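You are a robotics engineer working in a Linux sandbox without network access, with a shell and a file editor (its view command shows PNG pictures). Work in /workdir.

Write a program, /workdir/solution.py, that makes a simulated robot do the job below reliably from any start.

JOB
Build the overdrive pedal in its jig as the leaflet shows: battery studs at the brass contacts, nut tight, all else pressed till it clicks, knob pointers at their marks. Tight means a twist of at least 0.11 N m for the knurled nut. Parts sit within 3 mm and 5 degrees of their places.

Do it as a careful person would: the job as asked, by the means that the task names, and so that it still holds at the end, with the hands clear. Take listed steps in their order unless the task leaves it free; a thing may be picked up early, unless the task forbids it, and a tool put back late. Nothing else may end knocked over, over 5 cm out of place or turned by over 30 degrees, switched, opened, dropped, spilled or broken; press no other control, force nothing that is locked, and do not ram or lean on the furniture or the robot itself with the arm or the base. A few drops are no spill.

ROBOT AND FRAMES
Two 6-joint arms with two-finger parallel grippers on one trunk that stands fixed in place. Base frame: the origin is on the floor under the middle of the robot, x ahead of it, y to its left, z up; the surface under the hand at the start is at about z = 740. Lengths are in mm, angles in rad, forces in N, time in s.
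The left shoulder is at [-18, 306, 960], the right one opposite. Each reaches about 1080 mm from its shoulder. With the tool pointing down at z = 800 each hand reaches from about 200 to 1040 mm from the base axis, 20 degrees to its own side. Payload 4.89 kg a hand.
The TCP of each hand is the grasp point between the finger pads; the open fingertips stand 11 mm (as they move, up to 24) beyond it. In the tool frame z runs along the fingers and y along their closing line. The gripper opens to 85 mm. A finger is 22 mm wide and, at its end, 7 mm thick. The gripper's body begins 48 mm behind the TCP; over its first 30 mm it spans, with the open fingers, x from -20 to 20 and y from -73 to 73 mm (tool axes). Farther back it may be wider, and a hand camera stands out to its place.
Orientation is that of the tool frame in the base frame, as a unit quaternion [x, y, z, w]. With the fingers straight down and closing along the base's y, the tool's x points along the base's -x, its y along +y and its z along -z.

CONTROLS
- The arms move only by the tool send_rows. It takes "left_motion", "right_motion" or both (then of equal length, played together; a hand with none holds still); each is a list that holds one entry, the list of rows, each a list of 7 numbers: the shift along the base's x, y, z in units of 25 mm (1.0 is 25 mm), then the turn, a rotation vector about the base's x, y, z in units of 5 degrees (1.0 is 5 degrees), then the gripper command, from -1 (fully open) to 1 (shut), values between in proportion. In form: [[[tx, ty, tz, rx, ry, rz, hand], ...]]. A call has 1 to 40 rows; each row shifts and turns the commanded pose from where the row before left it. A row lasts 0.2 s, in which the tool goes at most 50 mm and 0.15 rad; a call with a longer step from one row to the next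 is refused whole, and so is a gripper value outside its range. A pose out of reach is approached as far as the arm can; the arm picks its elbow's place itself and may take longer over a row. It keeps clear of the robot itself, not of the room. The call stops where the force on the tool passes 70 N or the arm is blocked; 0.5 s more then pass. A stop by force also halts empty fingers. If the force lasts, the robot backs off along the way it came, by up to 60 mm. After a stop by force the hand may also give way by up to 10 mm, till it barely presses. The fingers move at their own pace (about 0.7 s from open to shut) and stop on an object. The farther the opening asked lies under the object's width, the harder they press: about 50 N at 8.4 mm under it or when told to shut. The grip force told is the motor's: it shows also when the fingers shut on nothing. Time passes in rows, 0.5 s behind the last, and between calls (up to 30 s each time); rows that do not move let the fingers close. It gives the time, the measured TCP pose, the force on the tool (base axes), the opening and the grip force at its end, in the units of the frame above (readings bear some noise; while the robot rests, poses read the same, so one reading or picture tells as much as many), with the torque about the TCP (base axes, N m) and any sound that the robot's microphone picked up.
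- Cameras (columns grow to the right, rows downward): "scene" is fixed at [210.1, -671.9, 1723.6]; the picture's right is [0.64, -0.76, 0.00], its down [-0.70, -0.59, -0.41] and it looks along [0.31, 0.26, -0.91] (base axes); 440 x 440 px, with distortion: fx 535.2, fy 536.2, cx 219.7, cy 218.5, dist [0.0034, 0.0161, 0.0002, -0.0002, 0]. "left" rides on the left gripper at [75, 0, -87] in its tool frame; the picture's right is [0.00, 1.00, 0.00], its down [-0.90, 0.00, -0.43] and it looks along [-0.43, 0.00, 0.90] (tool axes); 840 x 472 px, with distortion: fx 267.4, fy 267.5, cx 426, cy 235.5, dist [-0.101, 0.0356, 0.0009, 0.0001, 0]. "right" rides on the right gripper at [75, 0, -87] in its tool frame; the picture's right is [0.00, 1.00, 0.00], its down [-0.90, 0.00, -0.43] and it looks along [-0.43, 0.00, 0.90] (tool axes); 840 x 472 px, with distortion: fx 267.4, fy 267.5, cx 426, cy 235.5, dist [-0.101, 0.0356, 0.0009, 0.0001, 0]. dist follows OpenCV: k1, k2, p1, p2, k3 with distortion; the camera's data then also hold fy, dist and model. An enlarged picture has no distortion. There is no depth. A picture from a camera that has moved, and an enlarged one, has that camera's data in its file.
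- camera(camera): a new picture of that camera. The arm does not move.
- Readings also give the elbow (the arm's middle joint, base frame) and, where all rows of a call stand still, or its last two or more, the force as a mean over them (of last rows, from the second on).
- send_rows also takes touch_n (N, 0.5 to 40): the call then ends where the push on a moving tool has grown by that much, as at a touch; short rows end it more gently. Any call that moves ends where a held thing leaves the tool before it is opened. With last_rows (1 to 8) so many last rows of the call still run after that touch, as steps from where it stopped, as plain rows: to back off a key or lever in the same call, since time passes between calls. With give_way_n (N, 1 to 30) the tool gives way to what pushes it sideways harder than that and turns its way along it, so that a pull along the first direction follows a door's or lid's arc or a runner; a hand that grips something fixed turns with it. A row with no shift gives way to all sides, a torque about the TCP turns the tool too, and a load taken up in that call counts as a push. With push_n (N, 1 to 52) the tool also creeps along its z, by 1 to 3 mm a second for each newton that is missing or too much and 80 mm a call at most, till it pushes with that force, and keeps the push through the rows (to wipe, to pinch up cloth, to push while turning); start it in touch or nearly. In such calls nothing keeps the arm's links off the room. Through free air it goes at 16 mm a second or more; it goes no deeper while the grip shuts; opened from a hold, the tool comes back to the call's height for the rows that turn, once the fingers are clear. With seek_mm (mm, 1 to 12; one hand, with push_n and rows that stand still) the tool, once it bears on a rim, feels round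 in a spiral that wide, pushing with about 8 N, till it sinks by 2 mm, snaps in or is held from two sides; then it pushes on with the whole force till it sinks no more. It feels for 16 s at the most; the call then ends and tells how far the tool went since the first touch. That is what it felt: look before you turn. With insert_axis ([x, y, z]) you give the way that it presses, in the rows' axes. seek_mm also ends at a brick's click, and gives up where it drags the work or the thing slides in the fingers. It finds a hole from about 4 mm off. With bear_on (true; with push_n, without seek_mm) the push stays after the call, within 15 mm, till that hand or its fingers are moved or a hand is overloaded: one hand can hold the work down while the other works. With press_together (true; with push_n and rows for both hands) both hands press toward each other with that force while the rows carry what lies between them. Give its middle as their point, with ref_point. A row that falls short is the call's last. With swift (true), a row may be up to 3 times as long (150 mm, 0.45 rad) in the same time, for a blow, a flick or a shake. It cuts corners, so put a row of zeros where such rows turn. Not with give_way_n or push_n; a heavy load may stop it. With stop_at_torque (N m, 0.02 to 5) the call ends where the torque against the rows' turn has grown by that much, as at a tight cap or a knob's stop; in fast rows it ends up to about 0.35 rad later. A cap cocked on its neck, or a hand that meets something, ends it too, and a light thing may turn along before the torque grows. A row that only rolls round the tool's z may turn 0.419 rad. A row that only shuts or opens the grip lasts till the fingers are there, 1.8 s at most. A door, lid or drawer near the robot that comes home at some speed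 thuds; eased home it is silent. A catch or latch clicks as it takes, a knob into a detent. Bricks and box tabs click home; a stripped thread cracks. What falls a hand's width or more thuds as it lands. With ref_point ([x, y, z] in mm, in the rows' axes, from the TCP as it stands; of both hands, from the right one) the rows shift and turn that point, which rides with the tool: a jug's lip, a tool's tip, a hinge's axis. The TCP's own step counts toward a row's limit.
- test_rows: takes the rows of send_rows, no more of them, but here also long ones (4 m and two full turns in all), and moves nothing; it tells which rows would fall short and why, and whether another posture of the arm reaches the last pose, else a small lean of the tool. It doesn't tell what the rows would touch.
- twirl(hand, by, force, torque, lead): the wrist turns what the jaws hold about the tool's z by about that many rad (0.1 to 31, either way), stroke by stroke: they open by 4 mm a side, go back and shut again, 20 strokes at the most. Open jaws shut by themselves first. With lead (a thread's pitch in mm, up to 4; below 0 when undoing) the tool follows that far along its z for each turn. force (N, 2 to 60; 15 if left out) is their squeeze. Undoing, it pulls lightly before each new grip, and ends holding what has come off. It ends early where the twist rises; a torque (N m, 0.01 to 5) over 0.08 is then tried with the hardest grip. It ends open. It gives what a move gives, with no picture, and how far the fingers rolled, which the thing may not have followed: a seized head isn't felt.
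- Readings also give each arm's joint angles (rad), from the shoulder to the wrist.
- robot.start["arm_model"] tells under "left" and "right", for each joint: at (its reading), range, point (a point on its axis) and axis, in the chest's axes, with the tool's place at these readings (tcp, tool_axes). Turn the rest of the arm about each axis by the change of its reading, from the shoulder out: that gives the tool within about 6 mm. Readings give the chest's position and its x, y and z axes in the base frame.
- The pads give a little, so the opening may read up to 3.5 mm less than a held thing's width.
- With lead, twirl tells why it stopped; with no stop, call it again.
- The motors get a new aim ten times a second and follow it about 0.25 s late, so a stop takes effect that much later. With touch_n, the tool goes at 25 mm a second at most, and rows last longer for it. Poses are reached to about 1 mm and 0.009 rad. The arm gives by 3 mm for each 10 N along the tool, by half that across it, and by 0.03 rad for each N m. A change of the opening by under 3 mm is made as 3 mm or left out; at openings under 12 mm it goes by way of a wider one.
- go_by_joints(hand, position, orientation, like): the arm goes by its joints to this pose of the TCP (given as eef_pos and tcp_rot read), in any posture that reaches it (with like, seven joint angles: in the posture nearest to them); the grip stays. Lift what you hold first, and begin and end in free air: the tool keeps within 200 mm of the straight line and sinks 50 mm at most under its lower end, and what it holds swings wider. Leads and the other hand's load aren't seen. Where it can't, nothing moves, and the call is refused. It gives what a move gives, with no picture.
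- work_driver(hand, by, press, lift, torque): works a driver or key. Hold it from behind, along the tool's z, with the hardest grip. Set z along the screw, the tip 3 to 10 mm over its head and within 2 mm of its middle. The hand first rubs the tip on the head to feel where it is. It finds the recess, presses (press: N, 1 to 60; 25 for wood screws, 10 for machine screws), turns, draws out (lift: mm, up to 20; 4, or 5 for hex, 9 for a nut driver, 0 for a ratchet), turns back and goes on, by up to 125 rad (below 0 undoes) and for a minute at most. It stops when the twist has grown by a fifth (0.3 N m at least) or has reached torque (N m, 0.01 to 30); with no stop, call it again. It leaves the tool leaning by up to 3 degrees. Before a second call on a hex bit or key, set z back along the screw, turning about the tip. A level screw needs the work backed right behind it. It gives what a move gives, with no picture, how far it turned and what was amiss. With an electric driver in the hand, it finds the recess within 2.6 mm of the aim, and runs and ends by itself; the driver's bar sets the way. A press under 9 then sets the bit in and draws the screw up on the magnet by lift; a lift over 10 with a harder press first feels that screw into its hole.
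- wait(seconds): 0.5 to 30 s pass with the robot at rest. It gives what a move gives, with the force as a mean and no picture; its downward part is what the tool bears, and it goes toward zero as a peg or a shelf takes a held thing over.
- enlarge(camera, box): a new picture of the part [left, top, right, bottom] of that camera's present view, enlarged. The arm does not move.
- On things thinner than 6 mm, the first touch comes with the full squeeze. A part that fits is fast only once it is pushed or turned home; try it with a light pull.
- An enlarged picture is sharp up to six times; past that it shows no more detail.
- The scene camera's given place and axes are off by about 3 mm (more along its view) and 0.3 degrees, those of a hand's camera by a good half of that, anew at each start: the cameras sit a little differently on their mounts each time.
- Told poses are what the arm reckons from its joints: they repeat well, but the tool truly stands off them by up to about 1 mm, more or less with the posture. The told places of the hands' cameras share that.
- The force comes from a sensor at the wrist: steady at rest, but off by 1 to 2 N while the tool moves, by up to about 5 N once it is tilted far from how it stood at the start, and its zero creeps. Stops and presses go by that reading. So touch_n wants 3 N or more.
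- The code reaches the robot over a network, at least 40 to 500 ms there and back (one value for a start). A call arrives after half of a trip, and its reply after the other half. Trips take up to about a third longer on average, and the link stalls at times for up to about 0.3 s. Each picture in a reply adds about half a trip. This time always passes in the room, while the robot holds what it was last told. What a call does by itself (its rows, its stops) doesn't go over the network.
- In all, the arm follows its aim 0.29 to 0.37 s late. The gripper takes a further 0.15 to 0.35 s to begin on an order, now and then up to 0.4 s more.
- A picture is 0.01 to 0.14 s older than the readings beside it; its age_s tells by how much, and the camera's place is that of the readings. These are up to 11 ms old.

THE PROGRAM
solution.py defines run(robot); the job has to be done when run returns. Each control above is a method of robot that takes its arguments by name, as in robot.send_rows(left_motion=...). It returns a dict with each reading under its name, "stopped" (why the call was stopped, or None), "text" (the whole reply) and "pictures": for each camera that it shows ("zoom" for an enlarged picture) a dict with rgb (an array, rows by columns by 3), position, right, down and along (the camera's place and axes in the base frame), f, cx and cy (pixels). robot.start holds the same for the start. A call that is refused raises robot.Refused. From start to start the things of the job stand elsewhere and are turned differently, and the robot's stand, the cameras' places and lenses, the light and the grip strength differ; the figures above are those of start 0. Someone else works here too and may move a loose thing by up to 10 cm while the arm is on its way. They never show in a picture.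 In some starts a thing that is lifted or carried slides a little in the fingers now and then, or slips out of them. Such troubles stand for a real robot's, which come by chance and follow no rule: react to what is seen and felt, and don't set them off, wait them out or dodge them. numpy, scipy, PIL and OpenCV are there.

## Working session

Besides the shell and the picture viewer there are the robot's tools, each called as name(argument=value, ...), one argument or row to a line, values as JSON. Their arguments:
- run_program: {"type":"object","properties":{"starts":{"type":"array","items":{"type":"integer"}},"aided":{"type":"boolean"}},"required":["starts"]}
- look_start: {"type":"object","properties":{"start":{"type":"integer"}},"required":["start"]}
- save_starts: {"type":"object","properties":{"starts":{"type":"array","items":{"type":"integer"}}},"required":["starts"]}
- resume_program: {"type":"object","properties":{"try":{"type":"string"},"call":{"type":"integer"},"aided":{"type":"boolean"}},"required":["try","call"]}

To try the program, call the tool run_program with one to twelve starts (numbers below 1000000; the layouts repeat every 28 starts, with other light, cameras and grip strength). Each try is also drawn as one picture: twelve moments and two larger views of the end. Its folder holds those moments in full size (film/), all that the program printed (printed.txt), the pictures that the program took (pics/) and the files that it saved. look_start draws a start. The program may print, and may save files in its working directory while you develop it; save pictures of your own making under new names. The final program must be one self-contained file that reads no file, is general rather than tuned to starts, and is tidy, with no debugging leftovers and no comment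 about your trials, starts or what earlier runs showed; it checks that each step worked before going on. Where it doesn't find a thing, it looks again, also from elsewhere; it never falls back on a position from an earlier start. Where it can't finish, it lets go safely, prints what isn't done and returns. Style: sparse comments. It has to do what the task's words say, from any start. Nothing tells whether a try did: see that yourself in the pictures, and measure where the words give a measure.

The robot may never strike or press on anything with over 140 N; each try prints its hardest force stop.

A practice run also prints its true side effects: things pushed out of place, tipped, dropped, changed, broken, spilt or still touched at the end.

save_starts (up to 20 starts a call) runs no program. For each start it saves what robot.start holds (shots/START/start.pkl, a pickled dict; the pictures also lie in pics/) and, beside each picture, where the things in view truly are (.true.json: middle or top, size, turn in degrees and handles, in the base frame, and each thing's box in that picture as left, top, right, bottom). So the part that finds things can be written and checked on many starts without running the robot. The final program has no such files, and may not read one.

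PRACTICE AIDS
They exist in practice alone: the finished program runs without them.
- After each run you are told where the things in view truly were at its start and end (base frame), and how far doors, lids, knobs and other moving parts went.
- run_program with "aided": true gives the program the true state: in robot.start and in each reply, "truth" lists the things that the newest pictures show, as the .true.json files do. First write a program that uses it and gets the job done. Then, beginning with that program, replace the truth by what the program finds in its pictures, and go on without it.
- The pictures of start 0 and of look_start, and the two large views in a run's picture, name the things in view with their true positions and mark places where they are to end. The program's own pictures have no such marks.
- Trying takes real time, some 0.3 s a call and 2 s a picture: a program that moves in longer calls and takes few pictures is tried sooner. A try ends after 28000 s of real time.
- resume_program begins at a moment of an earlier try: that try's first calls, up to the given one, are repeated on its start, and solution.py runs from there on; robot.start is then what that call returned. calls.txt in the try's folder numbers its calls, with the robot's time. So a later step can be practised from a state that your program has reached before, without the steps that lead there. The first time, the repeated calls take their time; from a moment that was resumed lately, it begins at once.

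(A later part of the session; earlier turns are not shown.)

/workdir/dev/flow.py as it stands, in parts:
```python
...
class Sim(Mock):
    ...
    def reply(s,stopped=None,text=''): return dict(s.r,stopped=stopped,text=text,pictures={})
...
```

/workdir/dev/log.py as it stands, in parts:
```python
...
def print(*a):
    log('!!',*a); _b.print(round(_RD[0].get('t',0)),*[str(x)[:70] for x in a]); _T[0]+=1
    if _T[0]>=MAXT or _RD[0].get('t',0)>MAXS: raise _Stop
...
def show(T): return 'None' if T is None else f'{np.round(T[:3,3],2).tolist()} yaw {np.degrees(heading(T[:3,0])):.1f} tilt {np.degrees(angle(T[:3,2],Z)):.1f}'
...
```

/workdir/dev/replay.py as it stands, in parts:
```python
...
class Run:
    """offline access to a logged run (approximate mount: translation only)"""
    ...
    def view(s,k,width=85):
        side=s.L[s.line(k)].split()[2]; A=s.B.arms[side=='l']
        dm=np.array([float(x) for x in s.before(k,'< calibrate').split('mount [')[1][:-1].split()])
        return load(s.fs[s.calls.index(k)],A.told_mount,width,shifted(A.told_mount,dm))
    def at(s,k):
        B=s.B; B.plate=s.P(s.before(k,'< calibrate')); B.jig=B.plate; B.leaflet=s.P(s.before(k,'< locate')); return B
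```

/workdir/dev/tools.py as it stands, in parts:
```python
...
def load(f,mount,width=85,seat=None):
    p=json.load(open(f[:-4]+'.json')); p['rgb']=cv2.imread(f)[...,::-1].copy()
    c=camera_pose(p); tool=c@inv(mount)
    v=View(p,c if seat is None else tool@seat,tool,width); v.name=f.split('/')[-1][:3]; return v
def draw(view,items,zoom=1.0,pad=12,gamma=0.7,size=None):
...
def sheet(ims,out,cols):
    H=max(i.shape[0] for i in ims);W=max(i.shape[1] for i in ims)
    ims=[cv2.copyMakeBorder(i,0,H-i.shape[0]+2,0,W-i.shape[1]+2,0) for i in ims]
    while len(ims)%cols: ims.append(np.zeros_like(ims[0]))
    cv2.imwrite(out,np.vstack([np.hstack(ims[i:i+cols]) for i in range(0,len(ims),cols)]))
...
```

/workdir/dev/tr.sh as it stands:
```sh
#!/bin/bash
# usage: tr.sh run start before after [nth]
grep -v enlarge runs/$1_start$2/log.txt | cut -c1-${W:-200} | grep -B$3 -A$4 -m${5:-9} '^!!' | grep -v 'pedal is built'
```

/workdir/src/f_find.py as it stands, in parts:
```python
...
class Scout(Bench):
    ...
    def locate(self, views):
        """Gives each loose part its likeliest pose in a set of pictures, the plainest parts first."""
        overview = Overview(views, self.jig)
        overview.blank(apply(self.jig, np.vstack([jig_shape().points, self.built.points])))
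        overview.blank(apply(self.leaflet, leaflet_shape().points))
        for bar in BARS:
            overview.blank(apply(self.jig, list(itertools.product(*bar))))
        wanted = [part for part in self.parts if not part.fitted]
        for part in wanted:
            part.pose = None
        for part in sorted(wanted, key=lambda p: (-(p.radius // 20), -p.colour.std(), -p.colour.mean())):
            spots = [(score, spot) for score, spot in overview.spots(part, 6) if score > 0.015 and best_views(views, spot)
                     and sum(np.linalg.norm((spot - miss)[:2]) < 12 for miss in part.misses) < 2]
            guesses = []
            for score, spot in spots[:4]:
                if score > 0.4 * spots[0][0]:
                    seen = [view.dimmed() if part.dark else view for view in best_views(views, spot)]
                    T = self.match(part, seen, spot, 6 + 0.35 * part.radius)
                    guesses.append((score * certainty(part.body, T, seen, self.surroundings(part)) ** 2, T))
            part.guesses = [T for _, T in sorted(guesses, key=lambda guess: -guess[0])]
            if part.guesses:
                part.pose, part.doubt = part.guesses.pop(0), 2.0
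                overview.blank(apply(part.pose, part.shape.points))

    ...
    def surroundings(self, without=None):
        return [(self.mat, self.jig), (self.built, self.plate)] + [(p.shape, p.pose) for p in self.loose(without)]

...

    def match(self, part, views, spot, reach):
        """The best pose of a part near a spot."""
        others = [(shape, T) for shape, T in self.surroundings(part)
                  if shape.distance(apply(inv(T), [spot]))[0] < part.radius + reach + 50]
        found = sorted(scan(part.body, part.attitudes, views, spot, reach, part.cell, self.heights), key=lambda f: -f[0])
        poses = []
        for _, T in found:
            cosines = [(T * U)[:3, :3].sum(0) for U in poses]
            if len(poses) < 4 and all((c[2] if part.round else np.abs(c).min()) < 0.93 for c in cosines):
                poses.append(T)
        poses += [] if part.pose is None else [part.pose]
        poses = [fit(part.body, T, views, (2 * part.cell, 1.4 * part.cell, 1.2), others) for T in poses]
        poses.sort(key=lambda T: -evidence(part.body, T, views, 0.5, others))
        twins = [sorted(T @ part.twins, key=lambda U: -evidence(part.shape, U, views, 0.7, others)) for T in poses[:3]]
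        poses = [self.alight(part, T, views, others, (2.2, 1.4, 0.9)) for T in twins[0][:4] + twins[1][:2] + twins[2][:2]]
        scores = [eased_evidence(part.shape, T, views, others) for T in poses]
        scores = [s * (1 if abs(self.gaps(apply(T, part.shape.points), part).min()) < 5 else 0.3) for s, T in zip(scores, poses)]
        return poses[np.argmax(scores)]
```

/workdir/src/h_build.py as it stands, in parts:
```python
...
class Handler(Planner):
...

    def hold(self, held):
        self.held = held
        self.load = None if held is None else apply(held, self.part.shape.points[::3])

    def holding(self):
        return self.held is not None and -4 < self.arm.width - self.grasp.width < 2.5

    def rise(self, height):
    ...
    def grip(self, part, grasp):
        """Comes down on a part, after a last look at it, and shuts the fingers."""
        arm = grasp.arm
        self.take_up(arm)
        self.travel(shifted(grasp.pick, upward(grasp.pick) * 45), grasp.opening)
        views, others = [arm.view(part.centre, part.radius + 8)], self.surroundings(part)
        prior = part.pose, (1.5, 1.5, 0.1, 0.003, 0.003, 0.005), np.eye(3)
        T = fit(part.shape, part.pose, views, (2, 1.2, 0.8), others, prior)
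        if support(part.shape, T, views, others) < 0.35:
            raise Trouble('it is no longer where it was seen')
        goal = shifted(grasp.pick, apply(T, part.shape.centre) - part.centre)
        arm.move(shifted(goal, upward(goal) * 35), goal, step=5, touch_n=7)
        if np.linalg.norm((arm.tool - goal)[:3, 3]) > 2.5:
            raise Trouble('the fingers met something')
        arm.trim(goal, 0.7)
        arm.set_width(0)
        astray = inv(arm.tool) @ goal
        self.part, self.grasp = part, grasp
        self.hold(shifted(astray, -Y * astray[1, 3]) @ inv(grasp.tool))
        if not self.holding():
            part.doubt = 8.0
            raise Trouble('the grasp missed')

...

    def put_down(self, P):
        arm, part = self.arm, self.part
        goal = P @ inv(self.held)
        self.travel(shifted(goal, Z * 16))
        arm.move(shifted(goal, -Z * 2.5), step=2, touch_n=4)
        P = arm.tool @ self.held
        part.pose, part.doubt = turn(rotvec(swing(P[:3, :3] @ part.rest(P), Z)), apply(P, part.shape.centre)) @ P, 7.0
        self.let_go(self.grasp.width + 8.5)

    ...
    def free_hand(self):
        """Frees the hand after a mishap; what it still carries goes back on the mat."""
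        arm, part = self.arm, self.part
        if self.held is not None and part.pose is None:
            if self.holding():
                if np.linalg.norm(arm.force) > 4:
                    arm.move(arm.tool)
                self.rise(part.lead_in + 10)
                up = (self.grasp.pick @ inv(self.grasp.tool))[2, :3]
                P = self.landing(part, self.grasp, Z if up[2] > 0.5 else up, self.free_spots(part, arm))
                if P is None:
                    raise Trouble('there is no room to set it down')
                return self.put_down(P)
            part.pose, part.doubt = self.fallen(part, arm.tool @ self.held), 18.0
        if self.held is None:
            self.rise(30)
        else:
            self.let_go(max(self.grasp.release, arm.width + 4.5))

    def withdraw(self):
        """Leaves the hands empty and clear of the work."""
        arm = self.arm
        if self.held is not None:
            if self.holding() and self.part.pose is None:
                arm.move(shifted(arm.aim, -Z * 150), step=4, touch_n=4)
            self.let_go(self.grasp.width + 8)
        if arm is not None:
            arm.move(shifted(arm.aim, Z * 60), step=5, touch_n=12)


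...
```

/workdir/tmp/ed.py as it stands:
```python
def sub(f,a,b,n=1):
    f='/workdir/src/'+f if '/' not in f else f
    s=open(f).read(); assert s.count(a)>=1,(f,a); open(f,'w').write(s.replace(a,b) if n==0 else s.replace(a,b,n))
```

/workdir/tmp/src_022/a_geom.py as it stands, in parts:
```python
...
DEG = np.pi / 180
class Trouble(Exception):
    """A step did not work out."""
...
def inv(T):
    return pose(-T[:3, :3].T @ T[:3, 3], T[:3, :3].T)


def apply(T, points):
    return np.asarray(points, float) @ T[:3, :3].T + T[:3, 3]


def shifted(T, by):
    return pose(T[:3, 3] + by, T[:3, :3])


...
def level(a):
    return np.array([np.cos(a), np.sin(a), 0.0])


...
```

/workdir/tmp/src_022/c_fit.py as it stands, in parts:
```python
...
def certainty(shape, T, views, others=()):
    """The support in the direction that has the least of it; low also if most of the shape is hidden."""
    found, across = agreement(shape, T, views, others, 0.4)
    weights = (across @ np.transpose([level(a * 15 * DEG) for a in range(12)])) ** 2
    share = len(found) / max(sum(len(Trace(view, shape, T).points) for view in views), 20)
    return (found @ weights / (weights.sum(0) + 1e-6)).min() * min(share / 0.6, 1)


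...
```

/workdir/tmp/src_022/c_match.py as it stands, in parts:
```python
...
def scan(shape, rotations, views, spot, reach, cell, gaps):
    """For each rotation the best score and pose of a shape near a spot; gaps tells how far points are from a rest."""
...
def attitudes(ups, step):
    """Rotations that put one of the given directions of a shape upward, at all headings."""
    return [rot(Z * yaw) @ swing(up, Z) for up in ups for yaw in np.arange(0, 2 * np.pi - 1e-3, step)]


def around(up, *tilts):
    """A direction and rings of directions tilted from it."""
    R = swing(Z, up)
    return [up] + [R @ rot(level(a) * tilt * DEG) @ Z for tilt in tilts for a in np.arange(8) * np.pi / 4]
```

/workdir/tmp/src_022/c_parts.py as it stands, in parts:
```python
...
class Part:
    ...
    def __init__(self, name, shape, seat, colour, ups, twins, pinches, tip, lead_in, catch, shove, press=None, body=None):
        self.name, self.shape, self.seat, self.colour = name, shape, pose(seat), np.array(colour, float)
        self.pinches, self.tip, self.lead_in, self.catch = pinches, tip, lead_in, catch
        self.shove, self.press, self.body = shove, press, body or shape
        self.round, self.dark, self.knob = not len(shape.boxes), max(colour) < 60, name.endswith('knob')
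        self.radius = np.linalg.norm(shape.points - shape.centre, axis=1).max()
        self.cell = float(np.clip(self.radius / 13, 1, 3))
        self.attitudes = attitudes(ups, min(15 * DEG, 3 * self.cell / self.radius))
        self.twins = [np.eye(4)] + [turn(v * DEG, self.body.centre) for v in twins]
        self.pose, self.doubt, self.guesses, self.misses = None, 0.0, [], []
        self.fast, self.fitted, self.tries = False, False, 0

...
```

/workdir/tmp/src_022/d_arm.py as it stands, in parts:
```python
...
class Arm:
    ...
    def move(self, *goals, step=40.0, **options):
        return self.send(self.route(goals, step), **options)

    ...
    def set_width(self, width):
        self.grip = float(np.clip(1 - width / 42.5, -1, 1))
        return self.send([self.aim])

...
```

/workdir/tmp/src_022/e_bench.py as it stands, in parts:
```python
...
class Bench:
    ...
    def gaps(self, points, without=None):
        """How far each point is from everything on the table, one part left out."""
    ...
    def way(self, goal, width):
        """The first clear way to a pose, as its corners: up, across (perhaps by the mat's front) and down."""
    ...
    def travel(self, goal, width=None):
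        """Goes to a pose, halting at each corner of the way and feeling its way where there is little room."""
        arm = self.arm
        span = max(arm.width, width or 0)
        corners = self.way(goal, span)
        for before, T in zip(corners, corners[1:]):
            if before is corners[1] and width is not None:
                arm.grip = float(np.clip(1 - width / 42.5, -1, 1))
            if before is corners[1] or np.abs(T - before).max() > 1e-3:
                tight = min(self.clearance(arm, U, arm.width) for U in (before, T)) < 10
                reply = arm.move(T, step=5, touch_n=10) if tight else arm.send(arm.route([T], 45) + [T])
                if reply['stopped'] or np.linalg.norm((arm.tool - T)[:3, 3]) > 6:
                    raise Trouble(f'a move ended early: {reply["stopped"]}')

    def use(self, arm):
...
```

View /workdir/runs/026_start82/film.png

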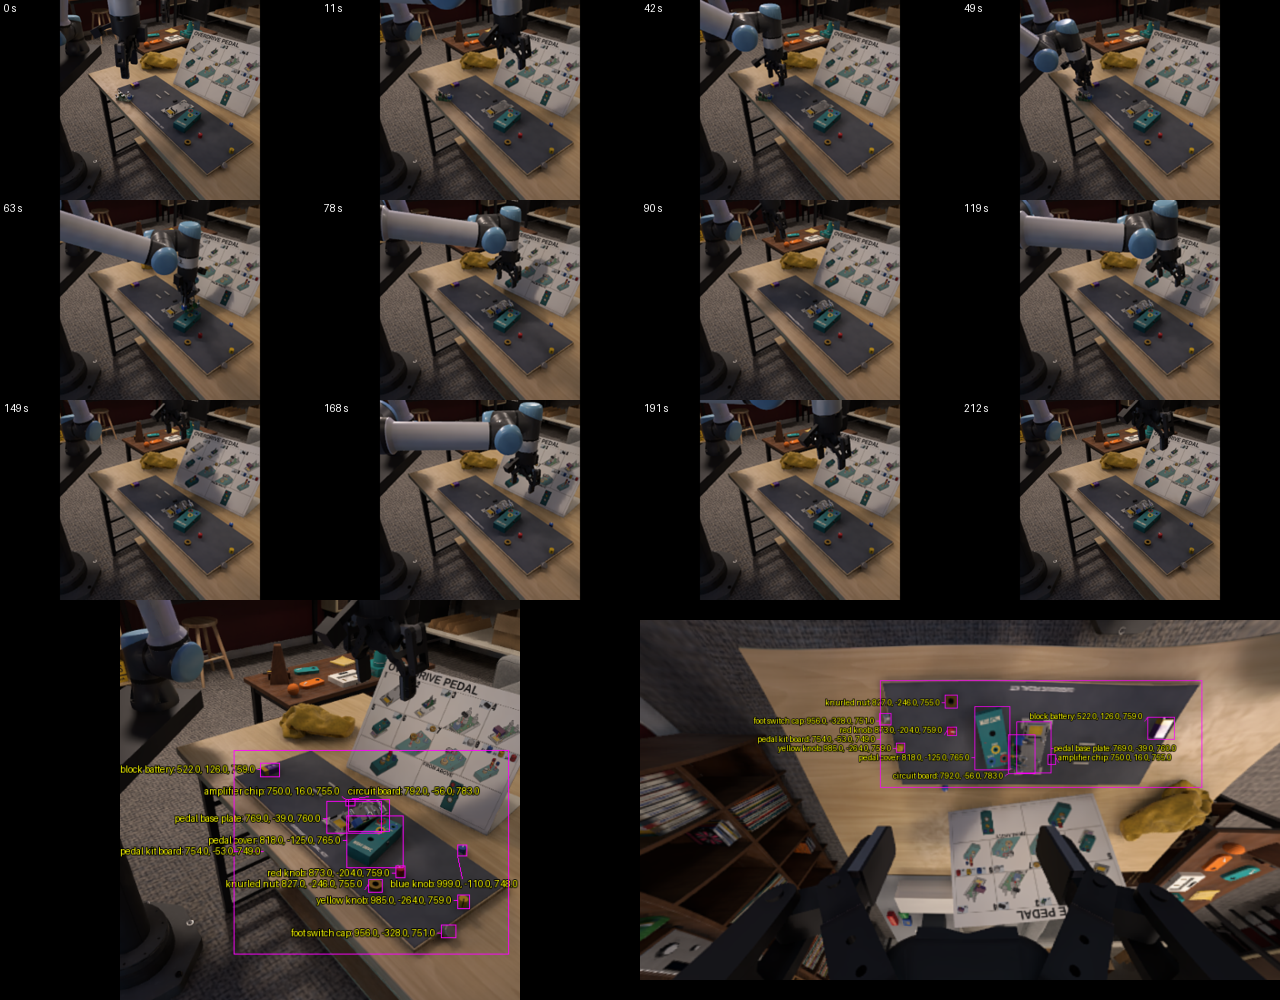

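```bash
cd /workdir && W=230 dev/tr.sh 026 83 9 12 1 | head -n 24; W=230 dev/tr.sh 026 84 7 3 1 | head -n 12; W=200 dev/tr.sh 026 87 7 0 1; grep -A2 '^< close_look' runs/026_start87/log.txt | grep -A0 close_look | sed -n 6,10p | cut -c1-170;  W=200 dev/tr.sh 026 89 8 0 1
```

```text
> to_seat blue knob
< to_seat cpu 0.0 None
> to_seat blue knob
< to_seat cpu 0.0 None
> to_mat blue knob
< to_mat cpu 1.0 8.4 right w 16.3 open 26.8 tool [3.94, -14.71, 23.26] yaw -75.0 tilt 156.0 pick lean 66 -> [403.02, -468.96, 753.44] yaw -137.7 tilt 16.7
> to_mat blue knob
< to_mat cpu 1.7 -inf None -> None
> grip blue knob
!! blue knob: no clear way was found
> free_hand
   #338 t560.0 r send_rows 6 {'touch_n': 12} [712.9, -723.7, 864.5] lean 0 q6 -1.15 F [0.7, 0.7, -0.6] M -0.00 w 85.1 
< free_hand cpu 0.0 
> refit_jig
   #339 t563.0 r send_rows 11  [425.2, -469.6, 1080.2] lean 10 q6 -0.57 F [0.4, -0.1, 0.1] M 0.02 w 85.1 
> calibrate
   #346 t567.8 r send_rows 10  [488.2, -513.9, 844.6] lean 0 q6 -1.58 F [0.3, 0.6, 0.1] M 0.02 w 85.1 
   #348 t570.9 r send_rows 10  [561.7, -469.5, 885.1] lean 0 q6 -0.37 F [-0.2, 0.5, -0.4] M 0.02 w 85.1 
   #350 t573.9 r send_rows 10  [489.0, -425.9, 844.9] lean 0 q6 0.71 F [0.4, 0.0, 0.1] M 0.02 w 85.1 
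< calibrate cpu 1.1 [515.23, -470.23, 751.07] yaw -90.3 tilt 0.0 mount [0.29 0.21 2.31]
< refit_jig cpu 2.1 [515.05, -470.2, 750.8] yaw -89.9 tilt 0.2
> close_look blue knob
< grip cpu 0.1 [-13.73, 0.03, 22.93] yaw -69.7 tilt 96.0
   #324 t540.6 r send_rows 4 {'touch_n': 12} [415.3, -420.5, 800.4] lean 6 q6 2.73 F [-0.3, -0.6, -1.0] M -0.03 w 15.9 
> put_down
   #325 t542.1 r send_rows 3  [414.9, -420.4, 851.0] lean 6 q6 2.73 F [0.1, -0.2, -1.0] M -0.02 w 15.9 
   #326 t550.9 r send_rows 40  [395.2, -404.2, 846.7] lean 66 q6 -2.09 F [1.1, -1.5, -1.0] M 0.03 w 15.9 
   #327 t552.1 r send_rows 2  [395.4, -405.8, 845.4] lean 67 q6 -2.24 F [1.0, -1.3, -0.6] M 0.02 w 15.9 
   #328 t553.4 r send_rows 3  [395.3, -405.6, 818.8] lean 67 q6 -2.24 F [0.7, -1.5, -0.6] M 0.01 w 15.9 
!! blue knob: a move ended early: None
> free_hand
   #329 t555.2 r send_rows 5 {'touch_n': 12} [395.3, -405.6, 841.1] lean 67 q6 -2.24 F [1.2, -1.5, -1.5] M 0.00 w 15.9 
> put_down
> to_seat cap
< to_seat cpu 0.6 right w 21 open 27.5 tool [0.0, 0.0, 26.15] yaw -53.6 tilt 180.0 pick lean 0
> grip cap
   #254 t396.9 r send_rows 2  [501.7, -864.1, 831.8] lean 0 q6 -1.01 F [-0.1, -0.1, -0.8] M 0.02 w 85.1 
   #255 t400.3 r send_rows 13  [476.8, -764.1, 832.1] lean 1 q6 -2.50 F [-0.1, 0.0, -0.4] M -0.00 w 27.2 
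   #256 t401.4 r send_rows 2  [476.2, -764.5, 811.4] lean 0 q6 -2.50 F [-0.3, 0.3, -0.7] M 0.02 w 27.2 
      support in grip: 0.10 at [476.51, -766.33, 740.16] yaw -37.3 tilt 0.0
!! cap: it is no longer where it was seen
--
< close_look cpu 1.3 True [384.5, -444.8, 764.9] yaw -17.3 tilt 0.1 TRUE [384.0, -445.0, 765.0] yaw -17.0 tilt 0
--
< close_look cpu 0.6 True [392.4, -565.1, 755.5] yaw 16.6 tilt 0.0 TRUE [392.0, -565.0, 755.0] yaw -70.0 tilt 0
--
   #385 t680.6 r send_rows 4 {'touch_n': 12} [494.8, -721.0, 800.0] lean 0 q6 -0.25 F [-0.5, 0.3, -0.2] M -0.02 w 16.0 
> lower yellow knob
   #386 t682.2 r send_rows 3  [495.0, -721.4, 850.4] lean 0 q6 -0.25 F [-1.1, -0.3, -0.1] M -0.02 w 16.0 
   #387 t687.1 r send_rows 20  [536.4, -469.0, 851.9] lean 1 q6 2.62 F [-0.8, -0.8, 0.0] M -0.01 w 13.7 
> check_hold
      support in check_hold: 0.22 at [535.97, -467.93, 823.06] yaw -86.1 tilt 0.7
      support in check_hold: 0.31 at [537.8, -467.89, 823.08] yaw -85.1 tilt 19.3
< check_hold cpu 0.2 False [1.53, 0.15, 28.91] yaw 92.4 tilt 160.5 centre [ 540.8 -468.2  830.6] TRUE [536.0, -470.0, 877.0] yaw -105.0 tilt 2
!! yellow knob: it has slipped in the fingers
```

```bash
cd /workdir && export OMP_NUM_THREADS=1 && cp -r src tmp/src_026 && python3 - <<'E'
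exec(open('tmp/ed.py').read())
# a slip is noticed after each leg
sub('e_bench.py',"""        span = max(arm.width, width or 0)
        corners = self.way(goal, span)
""","""        pinch, corners = arm.width, self.way(goal, max(arm.width, width or 0))
""")
sub('e_bench.py',"""                    raise Trouble(f'a move ended early: {reply["stopped"]}')
""","""                    raise Trouble(f'a move ended early: {reply["stopped"] or "out of reach"}')
                if self.load is not None and abs(arm.width - pinch) > 1.5:
                    raise Trouble('it has slipped in the fingers')
""")
sub('h_build.py',"""    def put_down(self, P):
        arm, part = self.arm, self.part
        goal = P @ inv(self.held)
        self.travel(shifted(goal, Z * 16))
""","""    def put_down(self, P, sag=0.0):
        \"\"\"Sets the held part down by touch; it may hang lower than is known by sag.\"\"\"
        arm, part = self.arm, self.part
        goal = P @ inv(self.held)
        self.hold(self.held, sag)
        self.travel(shifted(goal, Z * (16 + sag)))
""")
sub('h_build.py',"""    def hold(self, held):
        self.held = held
        self.load = None if held is None else apply(held, self.part.shape.points[::3])
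""","""    def hold(self, held, sag=0.0):
        self.held, self.load = held, None
        if held is not None:
            self.load = apply(held, self.part.shape.points[::3])
            self.load[::2] += Z * sag
""")
sub('h_build.py',"""            if self.holding():
                if np.linalg.norm(arm.force) > 4:
                    arm.move(arm.tool)
                self.rise(part.lead_in + 10)""","""            arm.set_width(0)
            if arm.width > 1.5:
                if np.linalg.norm(arm.force) > 4:
                    arm.move(arm.tool)
                self.rise(part.lead_in + 10)""")
sub('h_build.py',"return self.put_down(P)\n            part.pose","return self.put_down(P, 0.6 * part.radius)\n            part.pose")
sub('h_build.py',"""            if self.holding() and self.part.pose is None:
                arm.move""","""            if arm.width > 1.5 and self.part.pose is None:
                arm.move""")
# any attitude
sub('c_match.py','''def around(up''','''def all_round(count):
    """Directions spread evenly over the sphere."""
    heights = 1 - (2 * np.arange(count) + 1) / count
    return [level(2.39996 * i) * np.sqrt(1 - z * z) + Z * z for i, z in enumerate(heights)]


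def around(up''')
sub('c_parts.py',"""        self.attitudes = attitudes(ups, min(15 * DEG, 3 * self.cell / self.radius))
""","""        self.ups, self.yaw_step = ups, min(15 * DEG, 3 * self.cell / self.radius)
""")
sub('f_find.py',"def match(self, part, views, spot, reach):","def match(self, part, views, spot, reach, ups):")
sub('f_find.py',"""        found = sorted(scan(part.body, part.attitudes, views, spot, reach, part.cell, self.heights), key=lambda f: -f[0])
""","""        found = scan(part.body, attitudes(ups, part.yaw_step), views, spot, reach, part.cell, self.heights)
""")
sub('f_find.py',"for _, T in found:","for _, T in sorted(found, key=lambda f: -f[0]):")
sub('f_find.py',"spot, 6 + 0.35 * part.radius)","spot, 6 + 0.35 * part.radius, part.ups)")
E
cat dev/replay.py; cat > tmp/t50.py <<'E'
from dev.replay import *
R=Run('026',82)
for calls in ((54,56),(72,74),(80,82)):
    B=R.at(calls[-1]); p=B.parts[0]; views=[R.view(c) for c in calls]
    for n in (60,120):
        t0=time.process_time(); T=B.match(p,views,p.centre,28,all_round(n))
        print(calls,n,np.round(p.centre),np.round(apply(T,p.shape.centre)),show(T),'%.2f'%certainty(p.shape,T,views,B.surroundings(p)),'%.1f'%B.gaps(apply(T,p.shape.points),p).min(),'cpu %.0f'%(time.process_time()-t0))
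    if calls[0]==72: sheet([draw(v,[(p.shape,T)],size=600,pad=25) for v in views],'tmp/m.png',2)
E
python3 build.py && ./py tmp/t50.py
```

```text
import re,importlib
from dev.sets import *
class Run:
    """offline access to a logged run (approximate mount: translation only)"""
    def __init__(s,run,start):
        s.d=d=f'/workdir/runs/{run}_start{start}'; s.L=open(d+'/log.txt').read().split('\n')
        s.fs=sorted(f for f in glob.glob(d+'/pics/*.png') if not f.split('/')[-1].startswith('000'))
        s.calls=[int(l.split()[0][1:]) for l in s.L if l.startswith('   #') and (' enlarge' in l or ' camera' in l)]
        s.B=Builder(Mock(start%28)); s.B.arm=s.B.arms[0]
    def line(s,k): return next(i for i,l in enumerate(s.L) if l.startswith(f'   #{k} '))
    def before(s,k,key): return next(l for l in s.L[s.line(k)::-1] if key in l)
    def P(s,l):
        m=re.search(r'(\[[^\]]*\]) yaw (\S+)',l); return flat(*eval(m.group(1)),float(m.group(2))*DEG)
    def view(s,k,width=85):
        side=s.L[s.line(k)].split()[2]; A=s.B.arms[side=='l']
        dm=np.array([float(x) for x in s.before(k,'< calibrate').split('mount [')[1][:-1].split()])
        return load(s.fs[s.calls.index(k)],A.told_mount,width,shifted(A.told_mount,dm))
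    def at(s,k):
        B=s.B; B.plate=s.P(s.before(k,'< calibrate')); B.jig=B.plate; B.leaflet=s.P(s.before(k,'< locate')); return BTraceback (most recent call last):
  File "/workdir/tmp/t50.py", line 6, in <module>
    t0=time.process_time(); T=B.match(p,views,p.centre,28,all_round(n))
                                              ^^^^^^^^
  File "/workdir/solution.py", line 687, in centre
    return apply(self.pose, self.shape.centre)
  File "/workdir/solution.py", line 59, in apply
    return np.asarray(points, float) @ T[:3, :3].T + T[:3, 3]
                                       ~^^^^^^^^
TypeError: 'NoneType' object is not subscriptable
```

```bash
cd /workdir; ls; wc -l src/*; diff -r tmp/src_026 src
```

```text
__pycache__
build.py
dev
lib0.py
log.txt
mont.py
pics
py
runs
shots
solution.py
src
start0
tmp
   98 src/a_geom.py
  160 src/b_shape.py
  106 src/b_sparts.py
  209 src/c_fit.py
   83 src/c_match.py
   80 src/c_parts.py
  139 src/c_plan.py
  211 src/d_arm.py
  115 src/e_bench.py
  221 src/f_find.py
  150 src/g_grasp.py
  445 src/h_build.py
 2017 total
diff -r tmp/src_026/c_match.py src/c_match.py
71a72,77
> def all_round(count):
>     """Directions spread evenly over the sphere."""
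>     heights = 1 - (2 * np.arange(count) + 1) / count
>     return [level(2.39996 * i) * np.sqrt(1 - z * z) + Z * z for i, z in enumerate(heights)]
> 
> 
diff -r tmp/src_026/c_parts.py src/c_parts.py
24c24
<         self.attitudes = attitudes(ups, min(15 * DEG, 3 * self.cell / self.radius))
---
>         self.ups, self.yaw_step = ups, min(15 * DEG, 3 * self.cell / self.radius)
diff -r tmp/src_026/e_bench.py src/e_bench.py
86,87c86
<         span = max(arm.width, width or 0)
<         corners = self.way(goal, span)
---
>         pinch, corners = arm.width, self.way(goal, max(arm.width, width or 0))
95c94,96
<                     raise Trouble(f'a move ended early: {reply["stopped"]}')
---
>                     raise Trouble(f'a move ended early: {reply["stopped"] or "out of reach"}')
>                 if self.load is not None and abs(arm.width - pinch) > 1.5:
>                     raise Trouble('it has slipped in the fingers')
diff -r tmp/src_026/f_find.py src/f_find.py
115c115
<                     T = self.match(part, seen, spot, 6 + 0.35 * part.radius)
---
>                     T = self.match(part, seen, spot, 6 + 0.35 * part.radius, part.ups)
202c202
<     def match(self, part, views, spot, reach):
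---
>     def match(self, part, views, spot, reach, ups):
206c206
<         found = sorted(scan(part.body, part.attitudes, views, spot, reach, part.cell, self.heights), key=lambda f: -f[0])
---
>         found = scan(part.body, attitudes(ups, part.yaw_step), views, spot, reach, part.cell, self.heights)
208c208
<         for _, T in found:
---
>         for _, T in sorted(found, key=lambda f: -f[0]):
diff -r tmp/src_026/h_build.py src/h_build.py
10,12c10,14
<     def hold(self, held):
<         self.held = held
<         self.load = None if held is None else apply(held, self.part.shape.points[::3])
---
>     def hold(self, held, sag=0.0):
>         self.held, self.load = held, None
>         if held is not None:
>             self.load = apply(held, self.part.shape.points[::3])
>             self.load[::2] += Z * sag
63c65,66
<     def put_down(self, P):
---
>     def put_down(self, P, sag=0.0):
>         """Sets the held part down by touch; it may hang lower than is known by sag."""
66c69,70
<         self.travel(shifted(goal, Z * 16))
---
>         self.hold(self.held, sag)
>         self.travel(shifted(goal, Z * (16 + sag)))
100c104,105
<             if self.holding():
---
>             arm.set_width(0)
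>             if arm.width > 1.5:
108c113
<                 return self.put_down(P)
---
>                 return self.put_down(P, 0.6 * part.radius)
119c124
<             if self.holding() and self.part.pose is None:
---
>             if arm.width > 1.5 and self.part.pose is None:
```

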